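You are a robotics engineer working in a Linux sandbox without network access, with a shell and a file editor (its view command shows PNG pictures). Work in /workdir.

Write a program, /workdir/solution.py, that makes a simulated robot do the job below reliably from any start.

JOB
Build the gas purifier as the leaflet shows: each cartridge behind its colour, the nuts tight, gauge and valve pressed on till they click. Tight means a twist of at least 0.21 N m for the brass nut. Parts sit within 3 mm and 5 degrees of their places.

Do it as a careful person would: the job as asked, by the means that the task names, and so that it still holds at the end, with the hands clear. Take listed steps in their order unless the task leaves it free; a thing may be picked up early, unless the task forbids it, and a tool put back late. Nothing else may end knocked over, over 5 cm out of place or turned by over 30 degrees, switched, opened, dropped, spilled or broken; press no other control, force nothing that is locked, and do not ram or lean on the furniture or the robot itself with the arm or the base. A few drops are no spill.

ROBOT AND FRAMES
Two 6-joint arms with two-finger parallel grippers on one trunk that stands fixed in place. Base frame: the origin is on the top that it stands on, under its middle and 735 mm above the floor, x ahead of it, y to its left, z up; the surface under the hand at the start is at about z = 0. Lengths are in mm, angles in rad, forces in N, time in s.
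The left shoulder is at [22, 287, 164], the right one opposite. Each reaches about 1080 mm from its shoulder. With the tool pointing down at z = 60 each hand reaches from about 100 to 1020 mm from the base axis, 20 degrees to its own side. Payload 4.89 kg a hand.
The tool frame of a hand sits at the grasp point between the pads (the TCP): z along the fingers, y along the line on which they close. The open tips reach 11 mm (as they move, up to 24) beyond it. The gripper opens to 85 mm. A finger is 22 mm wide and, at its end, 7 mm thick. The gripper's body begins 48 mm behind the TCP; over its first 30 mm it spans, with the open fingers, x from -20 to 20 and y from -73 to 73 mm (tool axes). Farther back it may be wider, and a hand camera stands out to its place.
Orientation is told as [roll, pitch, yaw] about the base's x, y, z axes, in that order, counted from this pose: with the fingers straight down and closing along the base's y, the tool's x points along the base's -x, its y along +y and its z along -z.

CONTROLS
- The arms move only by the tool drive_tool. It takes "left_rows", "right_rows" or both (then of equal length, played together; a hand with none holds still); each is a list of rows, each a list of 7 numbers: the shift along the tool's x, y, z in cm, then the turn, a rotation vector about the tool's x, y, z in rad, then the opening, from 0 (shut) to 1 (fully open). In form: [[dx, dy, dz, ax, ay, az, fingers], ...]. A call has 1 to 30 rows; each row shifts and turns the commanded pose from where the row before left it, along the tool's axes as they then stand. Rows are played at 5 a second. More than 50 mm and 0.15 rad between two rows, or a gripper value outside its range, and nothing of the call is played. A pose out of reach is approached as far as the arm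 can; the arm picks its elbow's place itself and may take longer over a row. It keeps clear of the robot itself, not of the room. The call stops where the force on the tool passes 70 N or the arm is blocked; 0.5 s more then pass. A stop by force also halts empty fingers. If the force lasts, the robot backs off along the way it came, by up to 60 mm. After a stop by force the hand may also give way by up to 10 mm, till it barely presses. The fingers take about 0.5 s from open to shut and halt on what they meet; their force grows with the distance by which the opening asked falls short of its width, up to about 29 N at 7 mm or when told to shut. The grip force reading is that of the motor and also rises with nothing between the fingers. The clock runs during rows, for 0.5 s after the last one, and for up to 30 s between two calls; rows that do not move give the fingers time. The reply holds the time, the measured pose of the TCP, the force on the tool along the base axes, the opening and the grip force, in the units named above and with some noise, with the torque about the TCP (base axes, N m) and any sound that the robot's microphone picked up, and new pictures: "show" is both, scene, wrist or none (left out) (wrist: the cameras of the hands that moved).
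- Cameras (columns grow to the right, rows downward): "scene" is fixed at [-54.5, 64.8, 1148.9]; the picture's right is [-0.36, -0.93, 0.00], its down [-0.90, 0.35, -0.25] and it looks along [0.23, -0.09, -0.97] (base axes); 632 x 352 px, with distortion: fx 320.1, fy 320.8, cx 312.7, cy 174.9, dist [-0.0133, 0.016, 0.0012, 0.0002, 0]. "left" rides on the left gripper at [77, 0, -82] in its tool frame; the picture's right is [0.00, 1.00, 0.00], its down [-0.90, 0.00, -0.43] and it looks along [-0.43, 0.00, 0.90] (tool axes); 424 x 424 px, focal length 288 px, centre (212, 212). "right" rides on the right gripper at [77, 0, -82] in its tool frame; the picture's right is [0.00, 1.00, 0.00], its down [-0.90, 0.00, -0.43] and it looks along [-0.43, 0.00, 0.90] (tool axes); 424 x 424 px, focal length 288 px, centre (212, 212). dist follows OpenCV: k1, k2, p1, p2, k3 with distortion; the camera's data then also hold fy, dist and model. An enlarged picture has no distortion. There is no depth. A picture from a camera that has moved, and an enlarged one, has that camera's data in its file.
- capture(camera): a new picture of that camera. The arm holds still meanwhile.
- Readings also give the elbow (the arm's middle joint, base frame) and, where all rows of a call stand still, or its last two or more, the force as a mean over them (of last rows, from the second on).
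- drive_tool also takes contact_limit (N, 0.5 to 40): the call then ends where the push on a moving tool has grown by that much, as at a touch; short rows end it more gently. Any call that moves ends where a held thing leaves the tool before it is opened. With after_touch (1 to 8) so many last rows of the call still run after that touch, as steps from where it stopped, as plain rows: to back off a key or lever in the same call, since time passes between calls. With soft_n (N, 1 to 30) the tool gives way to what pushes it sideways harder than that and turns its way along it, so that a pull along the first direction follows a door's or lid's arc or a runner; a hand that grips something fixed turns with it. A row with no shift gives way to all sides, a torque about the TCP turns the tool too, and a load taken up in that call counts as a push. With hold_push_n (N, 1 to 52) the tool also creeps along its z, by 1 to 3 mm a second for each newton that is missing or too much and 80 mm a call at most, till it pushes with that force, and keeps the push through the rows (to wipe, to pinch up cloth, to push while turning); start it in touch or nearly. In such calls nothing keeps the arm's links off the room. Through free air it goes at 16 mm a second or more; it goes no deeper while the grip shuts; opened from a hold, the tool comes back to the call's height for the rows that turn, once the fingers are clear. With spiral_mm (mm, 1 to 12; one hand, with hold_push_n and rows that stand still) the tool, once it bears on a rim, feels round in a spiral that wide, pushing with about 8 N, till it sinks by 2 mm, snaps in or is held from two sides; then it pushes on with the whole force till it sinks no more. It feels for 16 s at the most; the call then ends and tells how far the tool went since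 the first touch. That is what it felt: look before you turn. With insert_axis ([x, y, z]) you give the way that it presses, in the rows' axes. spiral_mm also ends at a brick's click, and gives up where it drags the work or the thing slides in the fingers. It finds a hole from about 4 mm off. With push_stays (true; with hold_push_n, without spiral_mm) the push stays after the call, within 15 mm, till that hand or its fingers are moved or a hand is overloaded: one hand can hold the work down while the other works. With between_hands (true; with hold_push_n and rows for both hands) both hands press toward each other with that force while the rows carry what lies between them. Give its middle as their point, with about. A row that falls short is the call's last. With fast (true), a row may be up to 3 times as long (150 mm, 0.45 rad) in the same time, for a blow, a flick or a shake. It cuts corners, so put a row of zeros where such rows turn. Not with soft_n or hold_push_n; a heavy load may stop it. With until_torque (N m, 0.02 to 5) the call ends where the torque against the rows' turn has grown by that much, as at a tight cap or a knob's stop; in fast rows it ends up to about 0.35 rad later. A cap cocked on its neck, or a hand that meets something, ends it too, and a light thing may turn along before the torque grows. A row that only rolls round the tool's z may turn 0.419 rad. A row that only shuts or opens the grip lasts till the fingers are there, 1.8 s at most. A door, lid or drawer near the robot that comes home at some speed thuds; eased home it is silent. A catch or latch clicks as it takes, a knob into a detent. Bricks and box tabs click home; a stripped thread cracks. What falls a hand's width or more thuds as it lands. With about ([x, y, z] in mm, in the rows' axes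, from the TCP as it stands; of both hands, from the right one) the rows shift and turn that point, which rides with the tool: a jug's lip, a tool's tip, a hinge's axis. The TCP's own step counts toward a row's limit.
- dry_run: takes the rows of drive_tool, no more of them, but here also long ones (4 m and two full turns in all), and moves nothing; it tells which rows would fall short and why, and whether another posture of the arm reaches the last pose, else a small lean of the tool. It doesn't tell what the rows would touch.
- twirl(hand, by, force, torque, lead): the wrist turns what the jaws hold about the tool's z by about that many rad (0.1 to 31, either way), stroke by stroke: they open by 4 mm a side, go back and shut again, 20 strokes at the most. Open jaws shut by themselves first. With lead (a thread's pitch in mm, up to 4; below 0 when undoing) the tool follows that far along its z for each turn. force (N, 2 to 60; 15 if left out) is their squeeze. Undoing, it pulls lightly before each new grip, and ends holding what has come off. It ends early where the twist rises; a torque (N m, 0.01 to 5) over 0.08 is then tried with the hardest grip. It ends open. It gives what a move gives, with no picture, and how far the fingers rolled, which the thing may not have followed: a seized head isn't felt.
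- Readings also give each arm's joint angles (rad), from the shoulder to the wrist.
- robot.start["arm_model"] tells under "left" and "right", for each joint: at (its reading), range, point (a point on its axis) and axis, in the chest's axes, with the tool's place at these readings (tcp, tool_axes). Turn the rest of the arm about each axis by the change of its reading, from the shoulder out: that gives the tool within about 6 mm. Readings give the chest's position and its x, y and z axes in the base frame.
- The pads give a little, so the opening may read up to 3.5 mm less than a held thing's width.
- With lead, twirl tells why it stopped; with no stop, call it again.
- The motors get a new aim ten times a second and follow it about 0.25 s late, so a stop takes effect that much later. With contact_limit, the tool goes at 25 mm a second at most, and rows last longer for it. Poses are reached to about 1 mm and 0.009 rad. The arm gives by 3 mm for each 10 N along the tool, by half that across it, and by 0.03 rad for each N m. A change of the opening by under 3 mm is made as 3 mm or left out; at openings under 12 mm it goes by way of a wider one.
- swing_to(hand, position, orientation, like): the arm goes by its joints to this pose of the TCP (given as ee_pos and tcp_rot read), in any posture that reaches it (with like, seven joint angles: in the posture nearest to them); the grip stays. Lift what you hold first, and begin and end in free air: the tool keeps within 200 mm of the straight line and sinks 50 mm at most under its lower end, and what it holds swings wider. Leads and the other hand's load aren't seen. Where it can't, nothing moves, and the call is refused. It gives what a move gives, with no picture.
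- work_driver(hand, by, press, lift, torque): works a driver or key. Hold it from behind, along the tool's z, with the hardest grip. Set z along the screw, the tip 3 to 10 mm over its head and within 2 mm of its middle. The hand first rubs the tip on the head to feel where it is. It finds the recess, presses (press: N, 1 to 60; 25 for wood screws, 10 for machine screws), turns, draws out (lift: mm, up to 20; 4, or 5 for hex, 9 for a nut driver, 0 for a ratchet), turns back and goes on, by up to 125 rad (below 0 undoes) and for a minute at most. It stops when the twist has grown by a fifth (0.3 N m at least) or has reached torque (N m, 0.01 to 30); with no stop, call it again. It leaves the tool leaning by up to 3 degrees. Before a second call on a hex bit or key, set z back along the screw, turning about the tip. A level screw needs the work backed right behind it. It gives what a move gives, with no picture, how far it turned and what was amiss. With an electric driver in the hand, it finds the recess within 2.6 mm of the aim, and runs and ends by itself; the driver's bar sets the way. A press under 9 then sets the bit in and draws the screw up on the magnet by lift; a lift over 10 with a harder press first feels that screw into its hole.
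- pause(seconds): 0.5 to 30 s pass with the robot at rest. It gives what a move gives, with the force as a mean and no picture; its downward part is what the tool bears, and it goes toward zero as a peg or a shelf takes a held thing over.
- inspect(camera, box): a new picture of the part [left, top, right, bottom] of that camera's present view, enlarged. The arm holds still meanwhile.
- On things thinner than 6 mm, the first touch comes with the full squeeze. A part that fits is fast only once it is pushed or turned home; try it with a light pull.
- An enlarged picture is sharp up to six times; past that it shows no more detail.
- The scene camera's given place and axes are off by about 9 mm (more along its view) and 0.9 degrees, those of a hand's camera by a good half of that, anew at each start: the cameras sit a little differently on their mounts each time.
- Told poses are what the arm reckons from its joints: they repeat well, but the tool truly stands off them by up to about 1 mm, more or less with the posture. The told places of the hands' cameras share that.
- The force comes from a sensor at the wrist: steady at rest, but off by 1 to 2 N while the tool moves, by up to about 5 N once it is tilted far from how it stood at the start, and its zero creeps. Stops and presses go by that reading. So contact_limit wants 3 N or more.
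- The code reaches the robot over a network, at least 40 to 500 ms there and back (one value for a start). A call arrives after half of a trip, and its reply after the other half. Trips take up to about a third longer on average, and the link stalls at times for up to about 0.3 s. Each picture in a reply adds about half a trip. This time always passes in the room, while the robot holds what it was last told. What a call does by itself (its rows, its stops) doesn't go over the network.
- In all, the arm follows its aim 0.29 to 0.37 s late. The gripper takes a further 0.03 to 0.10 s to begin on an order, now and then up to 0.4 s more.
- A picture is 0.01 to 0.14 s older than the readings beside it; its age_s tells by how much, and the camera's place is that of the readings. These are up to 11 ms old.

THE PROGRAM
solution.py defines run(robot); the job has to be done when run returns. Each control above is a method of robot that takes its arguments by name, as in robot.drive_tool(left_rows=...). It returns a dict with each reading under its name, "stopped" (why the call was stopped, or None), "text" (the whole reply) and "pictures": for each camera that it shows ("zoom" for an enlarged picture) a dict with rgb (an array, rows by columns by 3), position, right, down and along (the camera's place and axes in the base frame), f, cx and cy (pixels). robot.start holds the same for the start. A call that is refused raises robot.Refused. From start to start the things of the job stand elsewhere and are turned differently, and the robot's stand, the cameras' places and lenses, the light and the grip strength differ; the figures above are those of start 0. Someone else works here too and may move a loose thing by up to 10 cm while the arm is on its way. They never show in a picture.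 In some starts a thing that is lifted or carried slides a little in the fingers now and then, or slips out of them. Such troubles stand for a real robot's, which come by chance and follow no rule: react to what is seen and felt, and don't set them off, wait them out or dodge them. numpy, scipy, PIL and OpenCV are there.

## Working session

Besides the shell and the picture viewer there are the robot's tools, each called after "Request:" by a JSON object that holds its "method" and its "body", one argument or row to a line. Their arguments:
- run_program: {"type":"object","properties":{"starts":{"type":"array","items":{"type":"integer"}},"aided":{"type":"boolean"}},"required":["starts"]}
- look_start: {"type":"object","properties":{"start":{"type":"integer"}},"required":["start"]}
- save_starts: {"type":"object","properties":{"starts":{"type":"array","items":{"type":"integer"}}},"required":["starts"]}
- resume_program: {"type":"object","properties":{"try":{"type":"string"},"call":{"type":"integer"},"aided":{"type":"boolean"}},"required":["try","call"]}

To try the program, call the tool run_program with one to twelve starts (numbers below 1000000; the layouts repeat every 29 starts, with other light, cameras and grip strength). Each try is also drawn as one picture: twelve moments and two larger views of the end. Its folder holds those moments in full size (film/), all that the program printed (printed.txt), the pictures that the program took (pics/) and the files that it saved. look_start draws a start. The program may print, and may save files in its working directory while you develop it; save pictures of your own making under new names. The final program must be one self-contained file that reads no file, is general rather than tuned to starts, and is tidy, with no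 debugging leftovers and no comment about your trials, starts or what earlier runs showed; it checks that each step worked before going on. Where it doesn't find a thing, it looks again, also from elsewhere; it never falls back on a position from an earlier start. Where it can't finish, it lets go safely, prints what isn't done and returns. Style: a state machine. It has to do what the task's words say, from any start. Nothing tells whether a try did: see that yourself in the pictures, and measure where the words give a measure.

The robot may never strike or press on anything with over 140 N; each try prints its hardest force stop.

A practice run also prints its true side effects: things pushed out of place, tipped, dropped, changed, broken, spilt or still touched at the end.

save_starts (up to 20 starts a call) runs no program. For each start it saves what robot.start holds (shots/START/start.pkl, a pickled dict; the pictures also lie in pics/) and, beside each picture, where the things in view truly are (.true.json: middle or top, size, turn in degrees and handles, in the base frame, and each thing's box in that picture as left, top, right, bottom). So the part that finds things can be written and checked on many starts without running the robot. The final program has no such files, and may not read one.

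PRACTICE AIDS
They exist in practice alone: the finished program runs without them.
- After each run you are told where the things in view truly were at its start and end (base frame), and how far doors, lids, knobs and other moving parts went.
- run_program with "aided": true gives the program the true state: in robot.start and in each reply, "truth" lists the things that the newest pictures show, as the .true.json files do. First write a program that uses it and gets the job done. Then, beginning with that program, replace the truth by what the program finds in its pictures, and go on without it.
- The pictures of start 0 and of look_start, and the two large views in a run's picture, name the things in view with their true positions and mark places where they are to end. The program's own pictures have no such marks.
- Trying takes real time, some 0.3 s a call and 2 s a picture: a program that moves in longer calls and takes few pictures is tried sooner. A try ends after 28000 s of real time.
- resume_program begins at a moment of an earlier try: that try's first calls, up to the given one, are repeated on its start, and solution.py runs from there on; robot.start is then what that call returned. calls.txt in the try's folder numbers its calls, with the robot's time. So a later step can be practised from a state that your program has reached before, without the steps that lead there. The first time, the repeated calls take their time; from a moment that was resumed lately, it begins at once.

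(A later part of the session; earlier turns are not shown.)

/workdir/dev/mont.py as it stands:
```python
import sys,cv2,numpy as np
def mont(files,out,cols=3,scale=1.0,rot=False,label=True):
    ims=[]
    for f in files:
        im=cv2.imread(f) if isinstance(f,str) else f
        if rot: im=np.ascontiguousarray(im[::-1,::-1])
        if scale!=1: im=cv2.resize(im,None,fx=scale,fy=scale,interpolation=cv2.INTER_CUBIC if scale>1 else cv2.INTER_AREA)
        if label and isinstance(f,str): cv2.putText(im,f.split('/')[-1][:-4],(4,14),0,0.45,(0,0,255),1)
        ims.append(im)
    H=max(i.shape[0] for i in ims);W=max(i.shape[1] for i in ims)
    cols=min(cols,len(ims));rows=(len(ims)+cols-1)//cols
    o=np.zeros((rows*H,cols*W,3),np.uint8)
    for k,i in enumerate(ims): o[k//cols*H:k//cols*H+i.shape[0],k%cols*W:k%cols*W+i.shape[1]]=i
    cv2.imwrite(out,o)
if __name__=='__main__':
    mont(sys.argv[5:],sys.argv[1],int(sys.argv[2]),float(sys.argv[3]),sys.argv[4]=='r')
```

View /workdir/v/a.png

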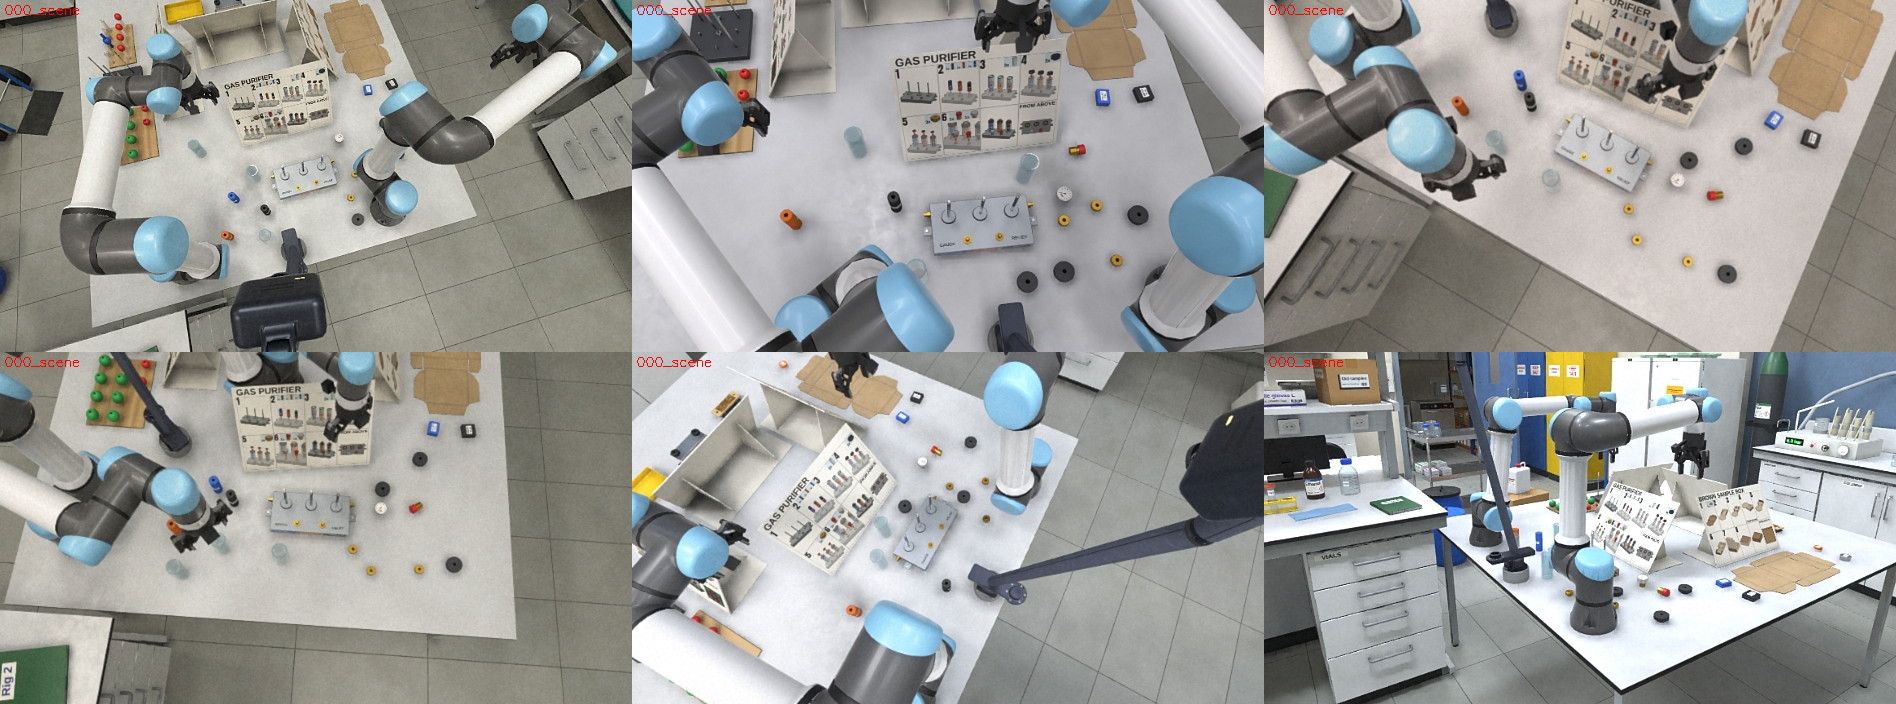

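View /workdir/v/b.png

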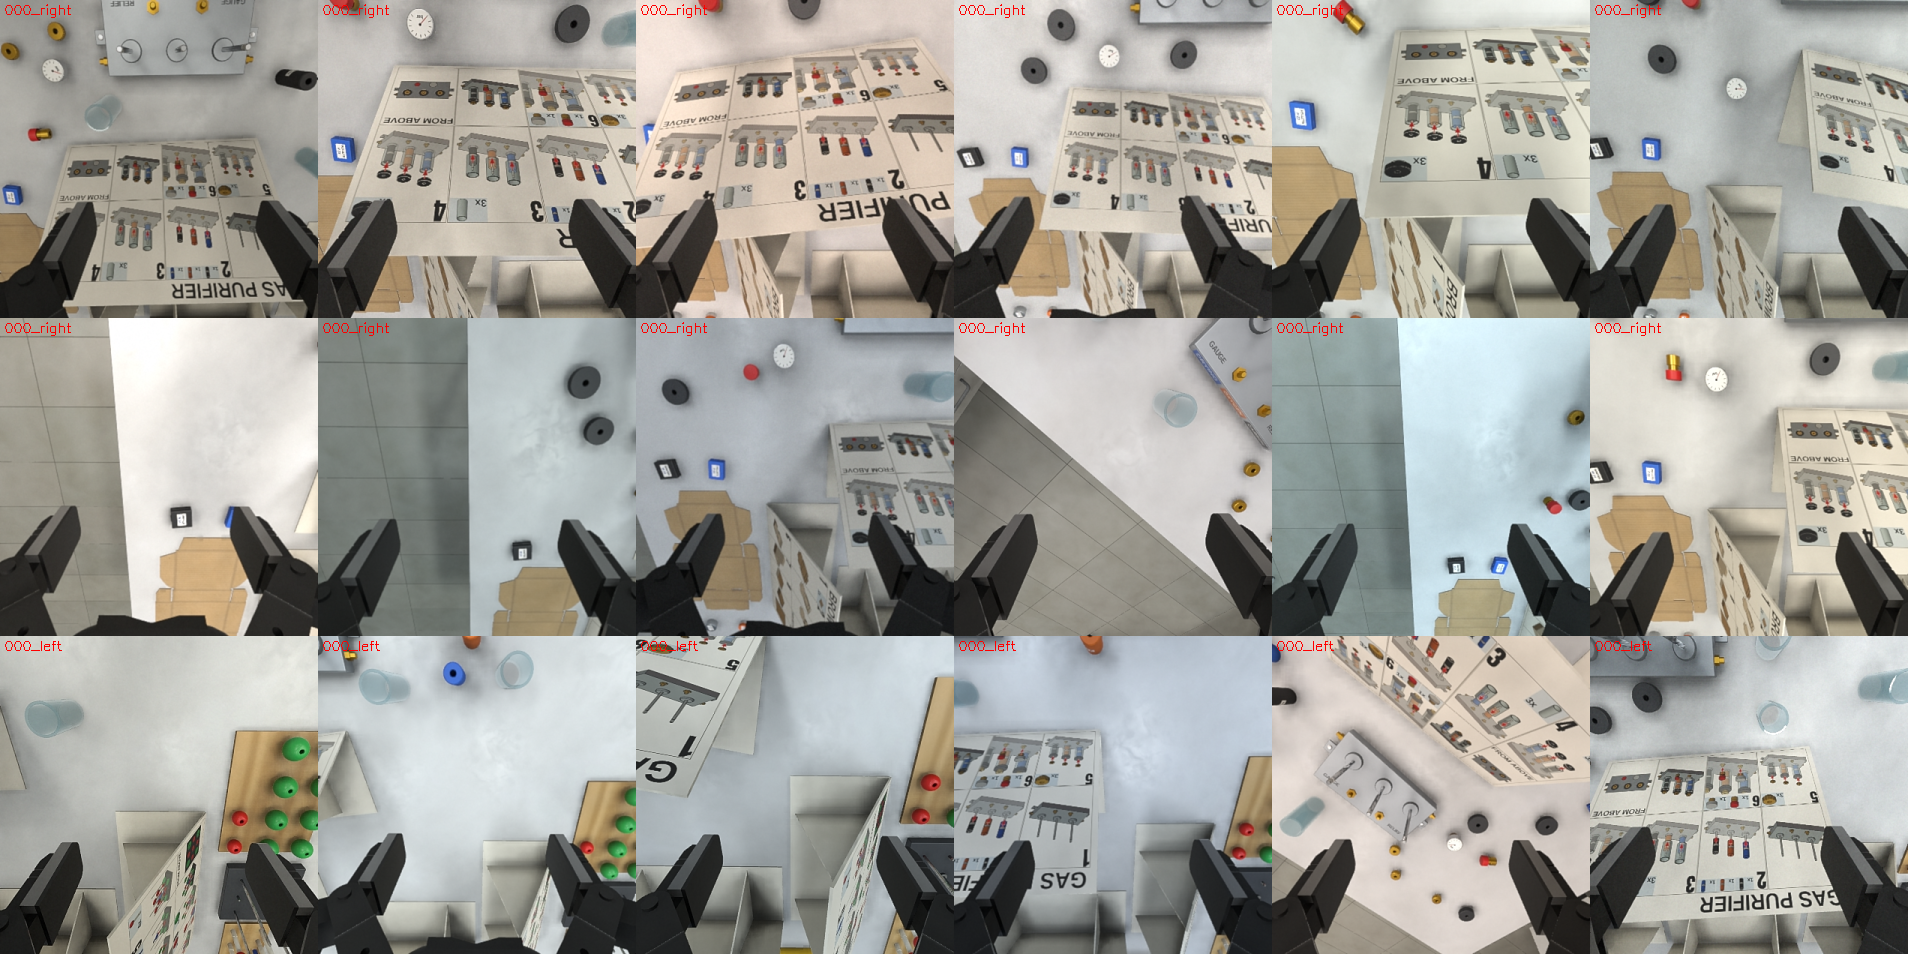

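```bash
cd /workdir; mkdir -p src; cat > src/a_kin.py <<'E'
"""Builds the gas purifier: cartridges, sleeves, lids, nuts, then gauge and valve."""
from dataclasses import dataclass, field

import cv2
import numpy as np
from scipy import ndimage
from scipy.optimize import least_squares
from scipy.spatial import cKDTree
from scipy.spatial.transform import Rotation

# Lengths are in mm, angles in rad and forces in N, in the base frame unless told otherwise.

HANDS = ("left", "right")
OTHER = {"left": "right", "right": "left"}
UP = np.array([0.0, 0.0, 1.0])


class Trouble(Exception):
    """A step did not work out."""


# ---------------------------------------------------------------- geometry

DOWN = np.diag([-1.0, 1.0, -1.0])


def unit(v):
    v = np.asarray(v, float)
    return v / np.maximum(np.linalg.norm(v, axis=-1, keepdims=True), 1e-12)


def turn(rotvec):
    return Rotation.from_rotvec(rotvec).as_matrix()


def rotvec_of(matrix):
    return Rotation.from_matrix(matrix).as_rotvec()


def yawed(yaw):
    c, s = np.cos(yaw), np.sin(yaw)
    return np.array([[c, -s, 0.0], [s, c, 0.0], [0.0, 0.0, 1.0]])


def tool_axes(yaw, lean=0.0):
    """Axes of a tool that points down, its tips leant toward its heading by `lean`."""
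    return yawed(yaw) @ turn([0.0, -lean, 0.0]) @ DOWN


def heading(yaw):
    return np.array([np.cos(yaw), np.sin(yaw), 0.0])


def wrap(angle):
    return (angle + np.pi) % (2 * np.pi) - np.pi


def at_height(point, z):
    return np.array([point[0], point[1], z], float)


def flat_distance(a, b):
    return float(np.hypot(a[0] - b[0], a[1] - b[1]))


def dot(a, b):
    return np.sum(a * b, axis=-1)


def across(axis):
    """Two unit vectors at right angles to `axis` and to each other."""
    first = unit(np.cross(axis, [1.0, 0.0, 0.0] if abs(axis[0]) < 0.8 else [0.0, 1.0, 0.0]))
    return first, np.cross(axis, first)


# ---------------------------------------------------------------- the arms

UPPER_ARM, FOREARM, WRIST_STEP, TOOL_LENGTH = 425.0, 392.0, 100.0, 242.0
SHOULDER_SIDE, FOREARM_SIDE, WRIST_SIDE = 138.0, 7.0, 134.0
ARM_JOINTS = [0, 1, 3, 4, 5, 6]
FULL_OPENING = 85.0
CAMERA_PLACE = np.array([77.0, 0.0, -82.0])
CAMERA_AXES = np.array([[0.0, 1.0, 0.0], [-0.9026, 0.0, -0.4305], [-0.4305, 0.0, 0.9026]]).T


def tip_reach(opening):
    """How far the finger tips stand beyond the TCP at this opening."""
    return float(np.sqrt(57.15 ** 2 - (opening / 2 - 5) ** 2) - 32.1)


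def balls_along(a, b, radius, count):
    share = np.linspace(0, 1, count)[:, None]
    centres = a[..., None, :] * (1 - share) + b[..., None, :] * share
    return np.concatenate([centres, np.full(centres.shape[:-1] + (1,), float(radius))], -1)


def hand_balls(opening):
    """Gripper and camera as balls [x, y, z, radius] in the tool frame."""
    half, tip = opening / 2, tip_reach(opening)
    balls = [(0, 0, -100, 42), (0, 0, -128, 42), (0, -20, -70, 23), (0, 20, -70, 23),
             (84, 0, -97, 26), (55, 0, -112, 13)]
    for side in (-1, 1):
        for x in (-6, 6):
            balls += [(x, side * (half + 3.5), tip - 5 - 8 * k, 5) for k in range(4)]
            balls += [(x, side * (half + 7), tip - 20 - 10 * k, 7) for k in range(3)]
        balls += [(0, side * (half + 14), tip - 52, 15),
                  (0, side * (half / 2 + 33), tip / 2 - 60, 17),
                  (0, side * (half / 5 + 48), -80, 17)]
    return np.array(balls, float)


class Kinematics:
    """One arm in its elbow-up, wrist-down posture; joints come as arrays [..., 6]."""

    def __init__(self, model, chest):
        self.foot = np.array(model["point"][0]) + [0.0, 0.0, chest[2]]
        self.side = float(np.sign(model["axis"][0][2]))
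        self.limits = np.array(model["range"])[ARM_JOINTS]

    def chain(self, q):
        s = self.side
        a, zero = s * q[..., 0], np.zeros(q.shape[:-1])
        out = np.stack([np.cos(a), np.sin(a), zero], -1)
        left = np.stack([-np.sin(a), np.cos(a), zero], -1)

        def leaning(angle):
            return np.sin(angle)[..., None] * out + np.cos(angle)[..., None] * UP

        pitch = q[..., 1] + q[..., 2] - q[..., 3]
        elbow = self.foot + UPPER_ARM * leaning(q[..., 1])
        wrist = elbow + FOREARM * leaning(q[..., 1] + q[..., 2])
        step = leaning(pitch + np.pi / 2)
        z = -np.sin(q[..., 4:5]) * leaning(pitch) + np.cos(q[..., 4:5]) * s * left
        x = -np.cos(q[..., 5:6]) * step - np.sin(q[..., 5:6]) * s * np.cross(z, step)
        centre = wrist + s * WRIST_SIDE * left + WRIST_STEP * step
        return s * left, elbow, wrist, step, centre, np.stack([x, np.cross(z, x), z], -1)

    def forward(self, q):
        centre, axes = self.chain(np.asarray(q, float))[-2:]
        return centre + TOOL_LENGTH * axes[..., 2], axes

    def inverse(self, position, axes):
        """Joints for these poses; NaN where they are out of reach."""
        s, z = self.side, axes[..., 2]
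        centre = position - TOOL_LENGTH * z - self.foot
        with np.errstate(invalid="ignore"):
            radius = np.hypot(centre[..., 0], centre[..., 1])
            a = wrap(np.arctan2(centre[..., 1], centre[..., 0]) - np.arcsin(s * WRIST_SIDE / radius))
            out = np.stack([np.cos(a), np.sin(a), 0 * a], -1)
            left = np.stack([-np.sin(a), np.cos(a), 0 * a], -1)
            step = unit(np.cross(z, left))
            pitch = np.arctan2(-step[..., 2], dot(step, out))
            wrist = centre - WRIST_STEP * step
            reach, rise = dot(wrist, out), wrist[..., 2]
            bend = np.arccos((reach ** 2 + rise ** 2 - UPPER_ARM ** 2 - FOREARM ** 2)
                             / (2 * UPPER_ARM * FOREARM))
            lift = np.arctan2(reach, rise) - np.arctan2(FOREARM * np.sin(bend),
                                                        UPPER_ARM + FOREARM * np.cos(bend))
            sway = np.arccos(np.clip(s * dot(z, left), -1, 1))
            roll = np.arctan2(-s * dot(axes[..., 0], np.cross(z, step)), -dot(axes[..., 0], step))
            q = np.stack(np.broadcast_arrays(s * a, lift, bend, lift + bend - pitch, sway, roll), -1)
            fine = ((q > self.limits[:, 0] + 0.04) & (q < self.limits[:, 1] - 0.04)).all(-1)
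            fine &= (bend > 0.3) & (np.abs(sway - np.pi / 2) < 1.2)
        return np.where(fine[..., None], q, np.nan)

    def balls(self, q, hand):
        """The arm as groups of balls, from the shoulder out; `hand` rides on the tool."""
        inward, elbow, wrist, step, centre, axes = self.chain(np.asarray(q, float))
        foot, z = np.broadcast_to(self.foot, elbow.shape), axes[..., 2]
        wrist_inner = wrist + WRIST_SIDE * inward
        riding = np.einsum("...ij,nj->...ni", axes, hand[:, :3]) + (centre + TOOL_LENGTH * z)[..., None, :]
        groups = {
            "post": [balls_along(foot - [0, 0, 150], foot + [0, 0, 15], 64, 5)],
            "shoulder": [balls_along(foot + 50 * inward, foot + 150 * inward, 61, 4)],
            "upper": [balls_along(foot + SHOULDER_SIDE * inward, elbow + SHOULDER_SIDE * inward, 52, 10),
                      balls_along(elbow + 15 * inward, elbow + 150 * inward, 62, 4)],
            "fore": [balls_along(elbow + FOREARM_SIDE * inward, wrist + FOREARM_SIDE * inward, 43, 11)],
            "wrist": [balls_along(wrist - 15 * inward, wrist_inner, 42, 5),
                      balls_along(wrist_inner - 20 * step, centre, 42, 4),
                      balls_along(centre - 20 * z, centre + 85 * z, 42, 4)],
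            "hand": [np.concatenate([riding, np.broadcast_to(hand[:, 3:], riding.shape[:-1] + (1,))], -1)],
        }
        return {name: np.concatenate(balls, -2) for name, balls in groups.items()}
E
cat > dev/t_kin.py <<'E'
import pickle,json,sys
exec(open('src/a_kin.py').read())
err=[]
for i in range(29):
    d=pickle.load(open(f'shots/{i}/start.pkl','rb'))
    K={h:Kinematics(d['arm_model'][h],d['chest position']) for h in HANDS}
    for h in HANDS:
        q=np.array(d['arm_model'][h]['at'])[ARM_JOINTS];p,R=K[h].forward(q)
        err.append(np.r_[p-d[h+'_ee_pos'],np.abs(K[h].inverse(p,R)-q).max()])
    T={(t['name'],tuple(t['centre'])):t for c in ['scene','left','right'] for t in json.load(open(f'shots/{i}/pics/000_{c}.true.json'))['things']}
    for t in T.values():
        if any(k in t['name'] for k in('cartridge','column','nut','gauge','valve')):
            rho={h:flat_distance(t['centre'],K[h].foot) for h in HANDS}
            if not any(260<r<890 for r in rho.values()): print(i,t['name'],t['centre'],{h:round(r) for h,r in rho.items()})
print(np.abs(err).max(0))
for s in pickle.load(open('runs/004_start0/shots.pkl','rb'))[::4]:
    h=s['cam'];r=s['read'];q=np.array(r[h+'_joint angles'])[ARM_JOINTS];p,R=K[h].forward(q)
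    R2=Rotation.from_euler('xyz',r[h+'_tcp_rot']).as_matrix()@DOWN
    print((p-r[h+'_ee_pos']).round(1),rotvec_of(R.T@R2).round(3),(K[h].inverse(np.array(r[h+'_ee_pos']),R2)-q).round(3),(R2.T@(s['position']-r[h+'_ee_pos'])).round(1))
E
python3 dev/t_kin.py
```

```text
0 column lid [277.0, -545.0, 11.0] {'left': 989, 'right': 250}
0 relief valve [296.0, -439.0, 14.0] {'left': 891, 'right': 237}
4 brass nut [195.0, -467.0, 9.0] {'left': 897, 'right': 143}
6 column sleeve [237.0, 516.0, 50.0] {'left': 201, 'right': 953}
7 column lid [314.0, -439.0, 11.0] {'left': 896, 'right': 255}
9 brass nut [290.0, -477.0, 9.0] {'left': 926, 'right': 237}
12 column lid [287.0, -502.0, 11.0] {'left': 950, 'right': 241}
14 column lid [251.0, -525.0, 11.0] {'left': 964, 'right': 218}
15 column lid [241.0, -524.0, 11.0] {'left': 961, 'right': 209}
17 column sleeve [313.0, 464.0, 50.0] {'left': 257, 'right': 919}
24 brass nut [165.0, -522.0, 9.0] {'left': 948, 'right': 146}
28 brass nut [236.0, -485.0, 9.0] {'left': 922, 'right': 188}
[3.09115884e-01 3.18888547e-01 2.73594107e-01 6.66133815e-16]
[-0.7 -0.3 -0.5] [-0.001 -0.001  0.001] [-0.001  0.001 -0.001  0.001  0.     0.   ] [ 76.2   0.5 -81.1]
[ 0.  -0.1 -0.3] [ 0. -0. -0.] [-0.    -0.    -0.001 -0.001 -0.    -0.   ] [ 75.9  -0.5 -80.9]
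[ 0.4 -0.1  0.2] [ 0.    -0.001 -0.   ] [nan nan nan nan nan nan] [ 77.9  -0.3 -80.7]
[ 0.2 -0.   0.2] [ 0.     0.001 -0.   ] [nan nan nan nan nan nan] [ 78.   -0.3 -80.9]
[-0.4 -0.2  0.1] [-0.001 -0.001  0.   ] [-0.001  0.     0.001  0.    -0.001 -0.001] [ 76.3   0.  -82.4]
[-0.1  0.3 -0.1] [0.001 0.    0.001] [ 0.001  0.001 -0.001 -0.001  0.    -0.001] [ 76.4  -0.3 -82.1]
```

```bash
cd /workdir; python3 - <<'E'
import pickle,numpy as np
S={s['tag']:s for s in pickle.load(open('runs/004_start0/shots.pkl','rb'))}
s=S['mast']
def hit(u,v,y=0):
    u=424-(u-1188)/1.4;v=424-(v-594)/1.4
    d=s['right']*(u-212)/s['f']+s['down']*(v-212)/s['f']+s['along']
    return (s['position']+d*(y-s['position'][1])/d[1]).round()
for n,p,y in [('pole low',(1470,1000),0),('pole up',(1608,600),0),('pole upL',(1595,600),0),('pole upR',(1622,600),0),('plate f far',(1401,1008),-25),('plate f near',(1414,1030),25),('plate f near low',(1416,1044),25),('plate back',(1540,988),0),('footL',(1416,1060),0),('footR',(1497,1065),0)]: print(n,hit(*p,y))
for i in range(0,29,3):
    d=pickle.load(open(f'shots/{i}/start.pkl','rb'))
    print([(d['pictures'][h]['position']-d[h+'_ee_pos']).round(1).tolist() for h in('left','right')])
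E
cat > src/b_space.py <<'E'


# ---------------------------------------------------------------- obstacles

@dataclass(eq=False)
class Post:
    """An upright cylinder."""
    place: np.ndarray
    radius: float
    top: float

    def distance(self, p):
        side = np.hypot(p[..., 0] - self.place[0], p[..., 1] - self.place[1]) - self.radius
        over = p[..., 2] - self.top
        return np.hypot(np.maximum(side, 0), np.maximum(over, 0)) + np.minimum(np.maximum(side, over), 0)


@dataclass(eq=False)
class Bar:
    """A cylinder with round ends."""
    start: np.ndarray
    end: np.ndarray
    radius: float

    def distance(self, p):
        way = self.end - self.start
        share = np.clip((p - self.start) @ way / (way @ way), 0, 1)
        return np.linalg.norm(p - self.start - share[..., None] * way, axis=-1) - self.radius


@dataclass(eq=False)
class Box:
    centre: np.ndarray
    axes: np.ndarray
    half: np.ndarray

    def distance(self, p):
        beyond = np.abs((p - self.centre) @ self.axes) - self.half
        return np.linalg.norm(np.maximum(beyond, 0), axis=-1) + np.minimum(beyond.max(-1), 0)

    def corners(self):
        signs = np.array([[x, y, z] for x in (-1, 1) for y in (-1, 1) for z in (-1, 1)])
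        return self.centre + (signs * self.half) @ self.axes.T


@dataclass(eq=False)
class Balls:
    balls: np.ndarray

    def distance(self, p):
        flat = p.reshape(-1, 3)
        squares = (flat ** 2).sum(1)[:, None] - 2 * flat @ self.balls[:, :3].T + (self.balls[:, :3] ** 2).sum(1)
        return (np.sqrt(np.maximum(squares, 0)) - self.balls[:, 3]).min(1).reshape(p.shape[:-1])


MAST = [Post(np.zeros(2), 46.0, 100.0),
        Box(np.array([-25.0, 0.0, 112.0]), np.eye(3), np.array([95.0, 28.0, 14.0])),
        Bar(np.array([0.0, 0.0, 120.0]), np.array([-230.0, 0.0, 880.0]), 22.0),
        Box(np.array([-160.0, 0.0, 860.0]), np.eye(3), np.array([100.0, 90.0, 70.0]))]
E
```

```text
pole low [ -2.   0. 111.]
pole up [-96.   0. 529.]
pole upL [-79.   0. 525.]
pole upR [-116.    0.  535.]
plate f far [ 73. -25. 108.]
plate f near [ 85.  25. 121.]
plate f near low [ 81.  25. 102.]
plate back [-122.    0.   90.]
footL [63.  0. 51.]
footR [-67.   0. -20.]
[[-77.1, 0.4, 82.1], [-76.4, 1.0, 81.0]]
[[-77.0, -0.1, 82.1], [-77.5, 0.7, 80.8]]
[[-77.1, 0.0, 82.5], [-77.4, 0.8, 81.1]]
[[-76.8, 0.3, 82.0], [-75.9, -0.3, 80.6]]
[[-76.6, 0.2, 82.1], [-76.1, -0.7, 80.7]]
[[-76.7, -0.5, 82.3], [-76.5, -0.7, 80.8]]
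[[-76.7, 0.3, 82.4], [-75.7, 0.0, 80.8]]
[[-77.0, 0.3, 82.6], [-76.4, 0.9, 80.9]]
[[-77.2, 0.4, 82.4], [-75.9, 0.2, 80.7]]
[[-76.9, 0.0, 82.2], [-77.0, -0.9, 80.8]]
```

```bash
cd /workdir; python3 - <<'E'
s=open('src/b_space.py').read()
s=s[:s.index('MAST = ')]+'''MAST = [Post(np.zeros(2), 50.0, 100.0),
        Box(np.array([-20.0, 0.0, 107.0]), np.eye(3), np.array([104.0, 28.0, 14.0])),
        Bar(np.array([0.0, 0.0, 110.0]), np.array([-170.0, 0.0, 860.0]), 20.0),
        Box(np.array([-160.0, 0.0, 880.0]), np.eye(3), np.array([110.0, 100.0, 80.0]))]
'''
open('src/b_space.py','w').write(s)
E
cat > src/e_motion.py <<'E'


# ---------------------------------------------------------------- moving

NO_LOAD = np.zeros((0, 4))
LINK_MARGIN = {"upper": 8.0, "fore": 10.0, "wrist": 8.0, "hand": 0.0}
ROW_SHIFT, ROW_TURN, ROWS_PER_CALL = 45.0, 0.14, 30
TRAVEL_ROOM = 20.0


def pose_line(position, axes, to_position, to_axes, count):
    """`count` poses on the straight way from one pose to another, the last included."""
    share = np.arange(1, count + 1)[:, None] / count
    return position + share * (to_position - position), axes @ turn(share * rotvec_of(axes.T @ to_axes))


class Arm:
    """One arm: its latest readings, what it carries, and its moves."""

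    def __init__(self, cell, name):
        self.cell, self.name = cell, name
        start = cell.robot.start
        self.kinematics = Kinematics(start["arm_model"][name], start["chest position"])
        self.asked_opening = FULL_OPENING
        self.load = NO_LOAD
        self.mount_error = np.zeros(6)

    def reading(self, key):
        return np.array(self.cell.readings[f"{self.name}_{key}"], float)

    @property
    def position(self):
        return self.reading("ee_pos")

    @property
    def axes(self):
        return Rotation.from_euler("xyz", self.reading("tcp_rot")).as_matrix() @ DOWN

    @property
    def joints(self):
        return self.reading("joint angles")[ARM_JOINTS]

    @property
    def opening(self):
        return float(np.clip(self.reading("opening"), 0, FULL_OPENING))

    def riding_balls(self):
        return np.vstack([hand_balls(self.opening), self.load])

    def body(self, joints=None):
        groups = self.kinematics.balls(self.joints if joints is None else joints, self.riding_balls())
        return np.vstack(list(groups.values()))

    def clearance(self, joints, riding=None, ignore=(), other_joints=None, alone=False):
        """Room left round the arm at each of these joint readings; below zero is a collision."""
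        joints = np.atleast_2d(joints)
        room = np.full(len(joints), -np.inf)
        valid = ~np.isnan(joints).any(1)
        if not valid.any():
            return room
        groups = self.kinematics.balls(joints[valid], self.riding_balls() if riding is None else riding)
        things = MAST + self.cell.obstacles(ignore)
        partner = None if alone else Balls(self.cell.arms[OTHER[self.name]].body(other_joints))

        def gap(balls, solids):
            return np.min([(solid.distance(balls[..., :3]) - balls[..., 3]).min(1) for solid in solids], 0)

        def own_gap(first, second):
            apart = np.linalg.norm(first[:, :, None, :3] - second[:, None, :, :3], axis=-1)
            return (apart - first[:, :, None, 3] - second[:, None, :, 3]).min((1, 2))

        shoulder = gap(groups["shoulder"], things)
        gaps = [np.where(shoulder > 0, np.inf, shoulder)]
        for name, margin in LINK_MARGIN.items():
            balls = groups[name]
            gaps.append(gap(balls, things) - margin)
            if name != "upper":
                gaps.append((balls[..., 2] - balls[..., 3]).min(1) - self.cell.floor - margin)
            if partner is not None:
                gaps.append(gap(balls, [partner]) - 12.0)
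        trunk = np.concatenate([groups["post"], groups["shoulder"], groups["upper"][:, :10]], 1)
        gaps.append(own_gap(np.concatenate([groups["wrist"], groups["hand"]], 1), trunk) - 8.0)
        gaps.append(own_gap(groups["fore"][:, 4:], groups["post"]) - 8.0)
        room[valid] = np.min(gaps, 0)
        return room

    # -- planning

    def straight(self, joints, position, axes=None):
        """The joints along a straight move of the tool from where `joints` put it."""
        start, start_axes = self.kinematics.forward(joints)
        axes = start_axes if axes is None else axes
        count = max(np.linalg.norm(position - start) / 15, np.linalg.norm(rotvec_of(start_axes.T @ axes)) / 0.1)
        return self.kinematics.inverse(*pose_line(start, start_axes, position, axes, int(count) + 1))

    def sweep(self, joints, goal):
        count = int(np.abs((goal - joints) * [3.0, 2.5, 2.0, 1.2, 1.0, 0.6]).max() / 0.06) + 1
        return np.linspace(joints, goal, count + 1)[1:]

    def route_over(self, start, goal, height, via=None):
        """Up to `height`, across by the joints (by way of `via`), and down to the goal."""
        ends = []
        for joints in (start, goal):
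            position = self.kinematics.forward(joints)[0]
            rise = self.straight(joints, at_height(position, height)) if position[2] < height - 1 else NO_LOAD
            if np.isnan(rise).any():
                return None
            ends.append(np.array([joints, *rise]))
        stops = [ends[0][-1], ends[1][-1]] if via is None else [ends[0][-1], via, ends[1][-1]]
        legs = [ends[0][1:]] + [self.sweep(a, b) for a, b in zip(stops, stops[1:])] + [ends[1][-2::-1]]
        return [leg for leg in legs if len(leg)]

    def route(self, goal, start=None, **around):
        """The lowest way to the goal with room to spare, as legs of joint readings, or None."""
        start = self.joints if start is None else start
        start_room, goal_room = self.clearance([start, goal], **around)
        if goal_room < 0:
            return None
        wanted = min(TRAVEL_ROOM, start_room - 1, goal_room - 1)
        best, best_room = None, min(2.0, wanted)
        random = np.random.default_rng(0)
        trials = [(height, None) for height in (0, 170, 210, 260, 330, 420, 520)]
        for _ in range(40):
            via = (start + goal) / 2 + random.normal(0, [0.5, 0.35, 0.35, 0.0, 0.0, 0.5])
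            via[3] = via[1] + via[2]
            if ((via > self.kinematics.limits[:, 0] + 0.1) & (via < self.kinematics.limits[:, 1] - 0.1)).all():
                trials.append((random.choice([0, 210, 330]), via))
        for height, via in trials:
            legs = self.route_over(start, goal, height, via)
            if legs is None:
                continue
            room = self.clearance(np.vstack(legs), **around).min()
            if room >= wanted:
                return legs
            if room > best_room:
                best, best_room = legs, room
        return best

    # -- driving

    def rows_through(self, positions, orientations):
        rows, position, axes = [], self.position, self.axes
        for to_position, to_axes in zip(positions, orientations):
            rows.append([*(axes.T @ (to_position - position) / 10), *rotvec_of(axes.T @ to_axes),
                         self.asked_opening / FULL_OPENING])
            position, axes = to_position, to_axes
        return np.array(rows).tolist()

    def play(self, rows, **options):
        """Plays rows; gives the reply of the last call, or of the one that was stopped."""
        for first in range(0, len(rows), ROWS_PER_CALL):
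            reply = self.cell.call("drive_tool", **{f"{self.name}_rows": rows[first:first + ROWS_PER_CALL]},
                                   **options)
            if reply["stopped"]:
                break
        return reply

    def follow(self, legs):
        positions, orientations = [self.position], [self.axes]
        for leg in legs:
            places, turns = self.kinematics.forward(leg)
            for k in range(len(leg)):
                if (k == len(leg) - 1 or np.linalg.norm(places[k + 1] - positions[-1]) > ROW_SHIFT
                        or np.linalg.norm(rotvec_of(orientations[-1].T @ turns[k + 1])) > ROW_TURN):
                    positions.append(places[k])
                    orientations.append(turns[k])
        return self.play(self.rows_through(positions[1:], orientations[1:]))

    def travel(self, goal):
        """Goes to these joint readings by a free way."""
        for _ in range(3):
            legs = self.route(goal)
            if legs is None:
                raise Trouble(f"the {self.name} arm finds no free way")
            reply = self.follow(legs)
            if reply["stopped"]:
                raise Trouble(f"the {self.name} arm was stopped: {reply['stopped']}")
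            if np.abs(self.joints - goal).max() < 0.05:
                return
        raise Trouble(f"the {self.name} arm falls short of its aim")

    def move(self, position, axes=None, step=ROW_SHIFT, **options):
        """Moves the tool in a straight line, `step` mm a row at most."""
        axes = self.axes if axes is None else axes
        count = max(np.linalg.norm(position - self.position) / step,
                    np.linalg.norm(rotvec_of(self.axes.T @ axes)) / ROW_TURN)
        return self.play(self.rows_through(*pose_line(self.position, self.axes, position, axes, int(count) + 1)),
                         **options)

    def set_opening(self, opening):
        self.asked_opening = float(np.clip(opening, 0, FULL_OPENING))
        return self.play([[0.0] * 6 + [self.asked_opening / FULL_OPENING]])
E
cat > dev/cell0.py <<'E'
import pickle
class Cell:
    def __init__(s,robot):
        s.robot=robot;s.readings=robot.start;s.floor=280.;s.arms={h:Arm(s,h) for h in HANDS};s.shots=[];s.things=[]
    def obstacles(s,ignore=()): return [t for t in s.things if t not in ignore]
    def call(s,name,**kw):
        r=getattr(s.robot,name)(**kw)
        if 'left_ee_pos' in r: s.readings=r
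        ex=[l for l in r['text'].split('\n') if not l.startswith(('t:','left_','right_','chest','truth','taken')) and 'joints allow' not in l]
        if ex or r['stopped']: print('  ',name,r.get('t'),r['stopped'],ex)
        return r
    def shot(s,c,tag,box=None):
        r=s.call('capture',camera=c) if box is None else s.call('inspect',camera=c,box=[int(b) for b in box])
        p=dict(list(r['pictures'].values())[0]);p['tag']=tag;p['cam']=c;p['read']={k:v for k,v in s.readings.items() if k.startswith(('left','right'))};p['truth']=r.get('truth')
        s.shots.append(p);return p
    def save(s): pickle.dump(s.shots,open('shots.pkl','wb'))
    def brief(s,h):
        r=s.readings
        return f"t{r['t']} p{r[h+'_ee_pos']} r{r[h+'_tcp_rot']} F{r[h+'_force']} T{r[h+'_wrist_torque']} o{r[h+'_opening']} g{r[h+'_finger_force']}"
def high_pose(arm,inward,lean,bend=1.05):
    return np.array([inward,0.0,bend,bend+lean,np.pi/2,0.0])
E
cat > dev/e3.py <<'E'
def run(robot):
    c=Cell(robot)
    for h in HANDS:
        a=c.arms[h];q=high_pose(a,0,0);q[0]=a.joints[0];a.travel(q)
    for h in sorted(HANDS,key=lambda h:-c.arms[h].joints[0]):
        a=c.arms[h];a.travel(high_pose(a,0,0.1))
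    for h in HANDS:
        a=c.arms[h]
        for k,(inw,lean) in enumerate([(0,0.1),(0,-0.5),(0.65,-0.6),(0.65,0.0)]):
            a.travel(high_pose(a,inw,lean));c.shot(h,f'ov{k}');print(c.brief(h))
        a.travel(high_pose(a,0,0.1))
    c.save()
E
cat src/a_kin.py src/b_space.py src/e_motion.py dev/cell0.py dev/e3.py > solution.py
```

```text
(no output)
```

Request:
{"method": "run_program", "body": {
  "starts": [23,24,13,9]
}}

```text
start 23: the program ran to its end; ended at 25 s after 22 calls; force stops 0; side effects: none; picture: runs/007_start23/film.png
truly, at the start (base frame, mm): drying cartridge middle [220.0, 6.0, 42.0], turned 22.0 degrees; column lid middle [578.0, 412.0, 11.0], turned 152.0 degrees; oxygen cartridge middle [250.0, -179.0, 42.0], turned -82.0 degrees; column sleeve middle [534.0, 13.0, 50.0], turned 102.0 degrees; column lid middle [582.0, 581.0, 11.0], turned 39.0 degrees; carbon cartridge middle [292.0, 17.0, 42.0], turned 77.0 degrees; column sleeve middle [388.0, -104.0, 50.0], turned 82.0 degrees; column lid middle [908.0, 406.0, 11.0], turned 32.0 degrees; brass nut middle [663.0, 201.0, 9.0], turned 82.0 degrees; brass nut middle [751.0, 197.0, 9.0], turned -170.0 degrees; brass nut middle [847.0, 314.0, 9.0], turned 28.0 degrees; pressure gauge middle [625.0, 355.0, 18.0], turned 44.0 degrees; relief valve middle [695.0, 450.0, 14.0], turned 80.0 degrees; purifier leaflet middle [279.0, 334.0, 133.0], turned 53.0 degrees
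truly, at the end (base frame, mm): drying cartridge middle [220.0, 6.0, 42.0], turned 22.0 degrees; column sleeve middle [368.0, -251.0, 50.0], turned -8.0 degrees; column lid middle [578.0, 412.0, 11.0], turned 152.0 degrees; oxygen cartridge middle [250.0, -179.0, 42.0], turned -82.0 degrees; column sleeve middle [534.0, 13.0, 50.0], turned 102.0 degrees; column lid middle [582.0, 581.0, 11.0], turned 39.0 degrees; carbon cartridge middle [292.0, 17.0, 42.0], turned 77.0 degrees; column sleeve middle [388.0, -104.0, 50.0], turned 82.0 degrees; column lid middle [908.0, 406.0, 11.0], turned 32.0 degrees; brass nut middle [663.0, 201.0, 9.0], turned 82.0 degrees; brass nut middle [751.0, 197.0, 9.0], turned -170.0 degrees; brass nut middle [847.0, 314.0, 9.0], turned 28.0 degrees; pressure gauge middle [625.0, 355.0, 18.0], turned 44.0 degrees; relief valve middle [695.0, 450.0, 14.0], turned 80.0 degrees
t7.8 p[523.7, 285.7, 552.9] r[0.0, -0.098, 0.0] F[-0.7, -0.2, -0.6] T[0.0, -0.1, 0.01] o85.3 g0.1
t9.8 p[372.3, 284.8, 523.5] r[0.002, 0.492, 0.002] F[1.9, 0.6, 1.8] T[-0.05, 0.15, 0.11] o85.3 g0.1
t11.8 p[206.0, 140.6, 528.6] r[-0.002, 0.606, -0.649] F[2.0, 0.9, 2.3] T[-0.13, 0.07, 0.23] o85.3 g0.1
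t13.5 p[329.5, 46.4, 542.4] r[0.002, 0.002, -0.647] F[0.4, 0.5, -0.4] T[-0.08, 0.04, 0.0] o85.3 g0.1
t17.0 p[524.3, -286.3, 552.4] r[-0.002, -0.103, -0.003] F[-0.2, 0.1, -0.1] T[-0.01, -0.03, -0.01] o85.3 g0.1
t18.8 p[370.7, -285.8, 525.3] r[-0.002, 0.498, 0.003] F[1.3, 0.1, -0.2] T[-0.04, 0.11, -0.03] o85.3 g0.0
t20.7 p[207.3, -140.5, 528.1] r[0.0, 0.599, 0.649] F[1.5, 0.0, -1.1] T[-0.09, 0.13, -0.12] o85.3 g0.1
t22.5 p[329.0, -46.5, 541.7] r[0.002, 0.003, 0.651] F[0.1, 0.4, 0.1] T[-0.04, -0.01, -0.01] o85.3 g0.0

start 24: the program ran to its end; ended at 41 s after 22 calls; force stops 0; side effects: none; picture: runs/007_start24/film.png
truly, at the start (base frame, mm): drying cartridge middle [179.0, 80.0, 42.0], turned -75.0 degrees; column sleeve middle [312.0, 190.0, 50.0], turned 31.0 degrees; column lid middle [355.0, -458.0, 11.0], turned -3.0 degrees; oxygen cartridge middle [92.0, 167.0, 42.0], turned -118.0 degrees; column sleeve middle [357.0, 1.0, 50.0], turned 102.0 degrees; column lid middle [328.0, -223.0, 11.0], turned 77.0 degrees; carbon cartridge middle [82.0, -178.0, 42.0], turned -103.0 degrees; column sleeve middle [245.0, -2.0, 50.0], turned -146.0 degrees; column lid middle [368.0, -328.0, 11.0], turned -84.0 degrees; brass nut middle [291.0, -395.0, 9.0], turned -121.0 degrees; brass nut middle [215.0, -424.0, 9.0], turned -99.0 degrees; brass nut middle [165.0, -522.0, 9.0], turned -79.0 degrees; pressure gauge middle [453.0, -387.0, 18.0], turned -91.0 degrees; relief valve middle [363.0, -528.0, 20.0], turned -111.0 degrees; purifier leaflet middle [531.0, -115.0, 133.0], turned -86.0 degrees
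truly, at the end (base frame, mm): drying cartridge middle [179.0, 80.0, 42.0], turned -75.0 degrees; column sleeve middle [312.0, 190.0, 50.0], turned 31.0 degrees; column lid middle [355.0, -458.0, 11.0], turned -3.0 degrees; oxygen cartridge middle [92.0, 167.0, 42.0], turned -118.0 degrees; column sleeve middle [357.0, 1.0, 50.0], turned 102.0 degrees; column lid middle [328.0, -223.0, 11.0], turned 77.0 degrees; carbon cartridge middle [82.0, -178.0, 42.0], turned -103.0 degrees; column sleeve middle [245.0, -2.0, 50.0], turned -146.0 degrees; column lid middle [368.0, -328.0, 11.0], turned -84.0 degrees; brass nut middle [291.0, -395.0, 9.0], turned -121.0 degrees; brass nut middle [215.0, -424.0, 9.0], turned -99.0 degrees; pressure gauge middle [453.0, -387.0, 18.0], turned -91.0 degrees; relief valve middle [363.0, -528.0, 20.0], turned -111.0 degrees
   drive_tool 2.1 None ['head pan, tilt: [-0.363, 1.155]']
   drive_tool 5.6 None ['head pan, tilt: [-0.363, 1.155]']
   drive_tool 8.6 None ['head pan, tilt: [-0.363, 1.155]']
   drive_tool 13.9 None ['head pan, tilt: [-0.363, 1.155]']
   drive_tool 15.2 None ['head pan, tilt: [-0.363, 1.155]']
t15.2 p[523.9, 285.8, 553.1] r[0.0, -0.102, -0.002] F[0.9, -0.1, -0.5] T[0.02, 0.13, -0.01] o85.1 g0.1
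   drive_tool 18.0 None ['head pan, tilt: [-0.363, 1.155]']
t18.0 p[371.7, 286.0, 524.6] r[0.0, 0.497, -0.002] F[-1.3, -0.9, 0.1] T[0.08, -0.14, -0.06] o85.1 g0.1
   drive_tool 20.9 None ['head pan, tilt: [-0.363, 1.155]']
t20.9 p[207.0, 139.7, 528.0] r[-0.004, 0.6, -0.651] F[0.0, -0.8, -0.6] T[0.09, 0.1, -0.09] o85.1 g0.1
   drive_tool 23.6 None ['head pan, tilt: [-0.363, 1.155]']
t23.6 p[329.4, 47.1, 541.7] r[0.002, 0.002, -0.644] F[-0.3, -0.9, -0.4] T[0.12, -0.05, -0.01] o85.1 g0.0
   drive_tool 27.1 None ['head pan, tilt: [-0.363, 1.155]']
   drive_tool 28.4 None ['head pan, tilt: [-0.363, 1.155]']
t28.4 p[523.9, -285.7, 553.5] r[-0.004, -0.099, 0.0] F[-0.3, -0.4, 0.6] T[0.03, -0.02, 0.01] o85.1 g0.1
   drive_tool 31.4 None ['head pan, tilt: [-0.363, 1.155]']
t31.4 p[371.6, -286.3, 524.3] r[0.0, 0.496, -0.002] F[-0.6, 0.6, 0.4] T[-0.05, -0.08, 0.0] o85.1 g0.1
   drive_tool 34.4 None ['head pan, tilt: [-0.363, 1.155]']
t34.4 p[205.8, -140.7, 528.7] r[0.005, 0.606, 0.655] F[0.5, 1.0, 0.4] T[-0.08, 0.04, 0.0] o85.1 g0.1
   drive_tool 37.3 None ['head pan, tilt: [-0.363, 1.155]']
t37.3 p[328.5, -46.9, 542.9] r[-0.002, 0.002, 0.653] F[-0.2, -0.2, 0.0] T[0.04, -0.04, -0.02] o85.1 g0.0
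   drive_tool 40.8 None ['head pan, tilt: [-0.363, 1.155]']

start 13: the program ran to its end; ended at 28 s after 22 calls; force stops 0; side effects: none; picture: runs/007_start13/film.png
truly, at the start (base frame, mm): drying cartridge middle [391.0, 167.0, 42.0], turned -35.0 degrees; column sleeve middle [186.0, -168.0, 50.0], turned -21.0 degrees; oxygen cartridge middle [222.0, 253.0, 42.0], turned 70.0 degrees; column sleeve middle [149.0, 18.0, 50.0], turned -119.0 degrees; column lid middle [408.0, -187.0, 11.0], turned 107.0 degrees; carbon cartridge middle [215.0, 104.0, 42.0], turned 64.0 degrees; column sleeve middle [318.0, 285.0, 50.0], turned -19.0 degrees; column lid middle [203.0, -299.0, 11.0], turned -116.0 degrees; brass nut middle [305.0, -302.0, 9.0], turned 60.0 degrees; brass nut middle [111.0, -286.0, 9.0], turned -70.0 degrees; pressure gauge middle [407.0, -302.0, 18.0], turned -56.0 degrees; relief valve middle [286.0, -377.0, 20.0], turned -105.0 degrees; purifier leaflet middle [576.0, -109.0, 133.0], turned -91.0 degrees; wafer case middle [620.0, -590.0, 9.0], turned 6.0 degrees; pellet case middle [620.0, -470.0, 9.0], turned -8.0 degrees
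truly, at the end (base frame, mm): drying cartridge middle [391.0, 167.0, 42.0], turned -35.0 degrees; column sleeve middle [186.0, -168.0, 50.0], turned -21.0 degrees; oxygen cartridge middle [222.0, 253.0, 42.0], turned 70.0 degrees; column sleeve middle [149.0, 18.0, 50.0], turned -119.0 degrees; column lid middle [408.0, -187.0, 11.0], turned 107.0 degrees; carbon cartridge middle [215.0, 104.0, 42.0], turned 64.0 degrees; column sleeve middle [318.0, 285.0, 50.0], turned -19.0 degrees; column lid middle [203.0, -299.0, 11.0], turned -116.0 degrees; brass nut middle [305.0, -302.0, 9.0], turned 60.0 degrees; brass nut middle [111.0, -286.0, 9.0], turned -70.0 degrees; brass nut middle [224.0, -371.0, 9.0], turned -105.0 degrees; pressure gauge middle [407.0, -302.0, 18.0], turned -56.0 degrees; relief valve middle [286.0, -377.0, 20.0], turned -105.0 degrees
t9.6 p[523.7, 285.9, 552.9] r[-0.005, -0.1, 0.001] F[-0.2, -0.4, 0.7] T[0.05, -0.02, 0.04] o85.3 g0.0
t11.7 p[371.5, 285.6, 523.8] r[0.004, 0.497, 0.003] F[-0.5, 0.3, -0.2] T[-0.07, -0.03, -0.05] o85.3 g0.1
t13.7 p[207.1, 140.4, 527.8] r[0.002, 0.604, -0.646] F[-1.2, 0.4, -0.3] T[-0.06, -0.06, -0.12] o85.3 g0.0
t15.6 p[329.4, 46.7, 543.5] r[-0.005, -0.002, -0.652] F[-0.3, 0.3, 0.1] T[-0.05, -0.05, 0.0] o85.3 g0.1
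t19.2 p[523.8, -286.1, 553.4] r[0.004, -0.1, -0.003] F[0.1, -0.5, 0.3] T[0.08, 0.01, 0.01] o85.3 g0.0
t21.3 p[371.6, -287.2, 523.8] r[0.0, 0.496, 0.003] F[-0.2, 0.6, -2.2] T[-0.11, 0.13, 0.01] o85.3 g0.0
t23.4 p[205.7, -140.8, 527.9] r[-0.004, 0.602, 0.649] F[-0.7, 1.3, -1.7] T[-0.28, 0.03, 0.07] o85.3 g0.0
t25.3 p[330.2, -46.4, 541.4] r[0.0, 0.003, 0.653] F[0.2, 0.1, -0.3] T[-0.02, 0.03, 0.0] o85.3 g0.0

start 9: the program ran to its end; ended at 26 s after 22 calls; force stops 0; side effects: none; picture: runs/007_start9/film.png
truly, at the start (base frame, mm): drying cartridge middle [192.0, 35.0, 42.0], turned -58.0 degrees; column sleeve middle [73.0, -92.0, 50.0], turned -179.0 degrees; column lid middle [168.0, -34.0, 11.0], turned -21.0 degrees; oxygen cartridge middle [311.0, 265.0, 42.0], turned 56.0 degrees; column sleeve middle [306.0, 90.0, 50.0], turned 54.0 degrees; column lid middle [501.0, -409.0, 11.0], turned -128.0 degrees; carbon cartridge middle [216.0, 96.0, 42.0], turned -83.0 degrees; column sleeve middle [400.0, 26.0, 50.0], turned -168.0 degrees; column lid middle [379.0, -218.0, 11.0], turned -140.0 degrees; brass nut middle [118.0, -222.0, 9.0], turned -62.0 degrees; brass nut middle [239.0, -390.0, 9.0], turned -118.0 degrees; brass nut middle [290.0, -477.0, 9.0], turned -125.0 degrees; pressure gauge middle [311.0, -342.0, 18.0], turned -122.0 degrees; relief valve middle [323.0, -409.0, 14.0], turned 163.0 degrees; purifier leaflet middle [575.0, -93.0, 133.0], turned -99.0 degrees; pellet case middle [620.0, -520.0, 9.0], turned -8.0 degrees
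truly, at the end (base frame, mm): drying cartridge middle [192.0, 35.0, 42.0], turned -58.0 degrees; column sleeve middle [73.0, -92.0, 50.0], turned -179.0 degrees; column lid middle [168.0, -34.0, 11.0], turned -21.0 degrees; oxygen cartridge middle [311.0, 265.0, 42.0], turned 56.0 degrees; column sleeve middle [306.0, 90.0, 50.0], turned 54.0 degrees; column lid middle [501.0, -409.0, 11.0], turned -128.0 degrees; carbon cartridge middle [216.0, 96.0, 42.0], turned -83.0 degrees; column sleeve middle [400.0, 26.0, 50.0], turned -168.0 degrees; column lid middle [379.0, -218.0, 11.0], turned -140.0 degrees; brass nut middle [118.0, -222.0, 9.0], turned -62.0 degrees; brass nut middle [239.0, -390.0, 9.0], turned -118.0 degrees; brass nut middle [290.0, -477.0, 9.0], turned -125.0 degrees; pressure gauge middle [311.0, -342.0, 18.0], turned -122.0 degrees; relief valve middle [323.0, -409.0, 14.0], turned 163.0 degrees
t7.5 p[524.3, 285.8, 552.7] r[-0.002, -0.099, 0.003] F[0.1, 0.0, 0.3] T[-0.02, 0.03, 0.0] o85.3 g0.0
t9.4 p[370.9, 285.6, 524.7] r[0.004, 0.492, 0.005] F[0.5, 0.2, -1.2] T[-0.01, 0.2, 0.02] o85.3 g0.0
t11.5 p[206.2, 141.3, 529.5] r[-0.005, 0.604, -0.656] F[-0.1, -0.5, -1.3] T[0.12, 0.09, -0.03] o85.3 g0.1
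t13.3 p[329.2, 46.6, 541.9] r[0.0, 0.003, -0.648] F[-0.3, 0.2, -0.1] T[-0.05, 0.0, -0.01] o85.3 g0.2
t16.8 p[523.9, -286.9, 553.3] r[-0.003, -0.098, 0.0] F[0.1, 0.1, -0.9] T[0.01, -0.01, 0.01] o85.3 g0.1
t18.9 p[371.6, -285.5, 524.0] r[0.002, 0.494, 0.002] F[1.5, 1.5, 3.4] T[-0.16, -0.01, 0.12] o85.3 g0.0
t20.9 p[206.3, -140.6, 528.4] r[0.0, 0.604, 0.653] F[1.4, 1.9, 3.2] T[-0.05, -0.06, 0.06] o85.3 g0.1
t22.9 p[329.8, -46.5, 542.2] r[0.002, 0.002, 0.647] F[0.3, 0.6, -0.4] T[-0.08, 0.02, 0.01] o85.3 g0.0
```

```bash
cd /workdir; python3 - <<'E'
import pickle,sys,cv2,numpy as np
sys.path.insert(0,'dev')
from mont import mont
ims=[]
for n in (23,13):
    S=pickle.load(open(f'runs/007_start{n}/shots.pkl','rb'))
    ims+=[s['rgb'][:,:,::-1].copy() for s in S]
mont(ims,'v/a.png',4,1.0,True)
print(pickle.load(open('shots/24/start.pkl','rb'))['text'][-300:])
E
```

```text
ue: [0.0, 0.0, 0.0]
right_opening: 85.1
right_finger_force: 0.0
right_joint angles: [-1.634, -0.258, 0.0, 1.74, 1.482, 1.571, -1.634]
right_elbow: [73.9, -312.1, 575.2]
chest position: [-0.0, -0.2, 164.1]
chest axes: [[1.0, 0.0, 0.0], [0.0, 1.0, 0.0], [0.0, 0.0, 1.0]]
head pan, tilt: [-0.363, 1.155]
```

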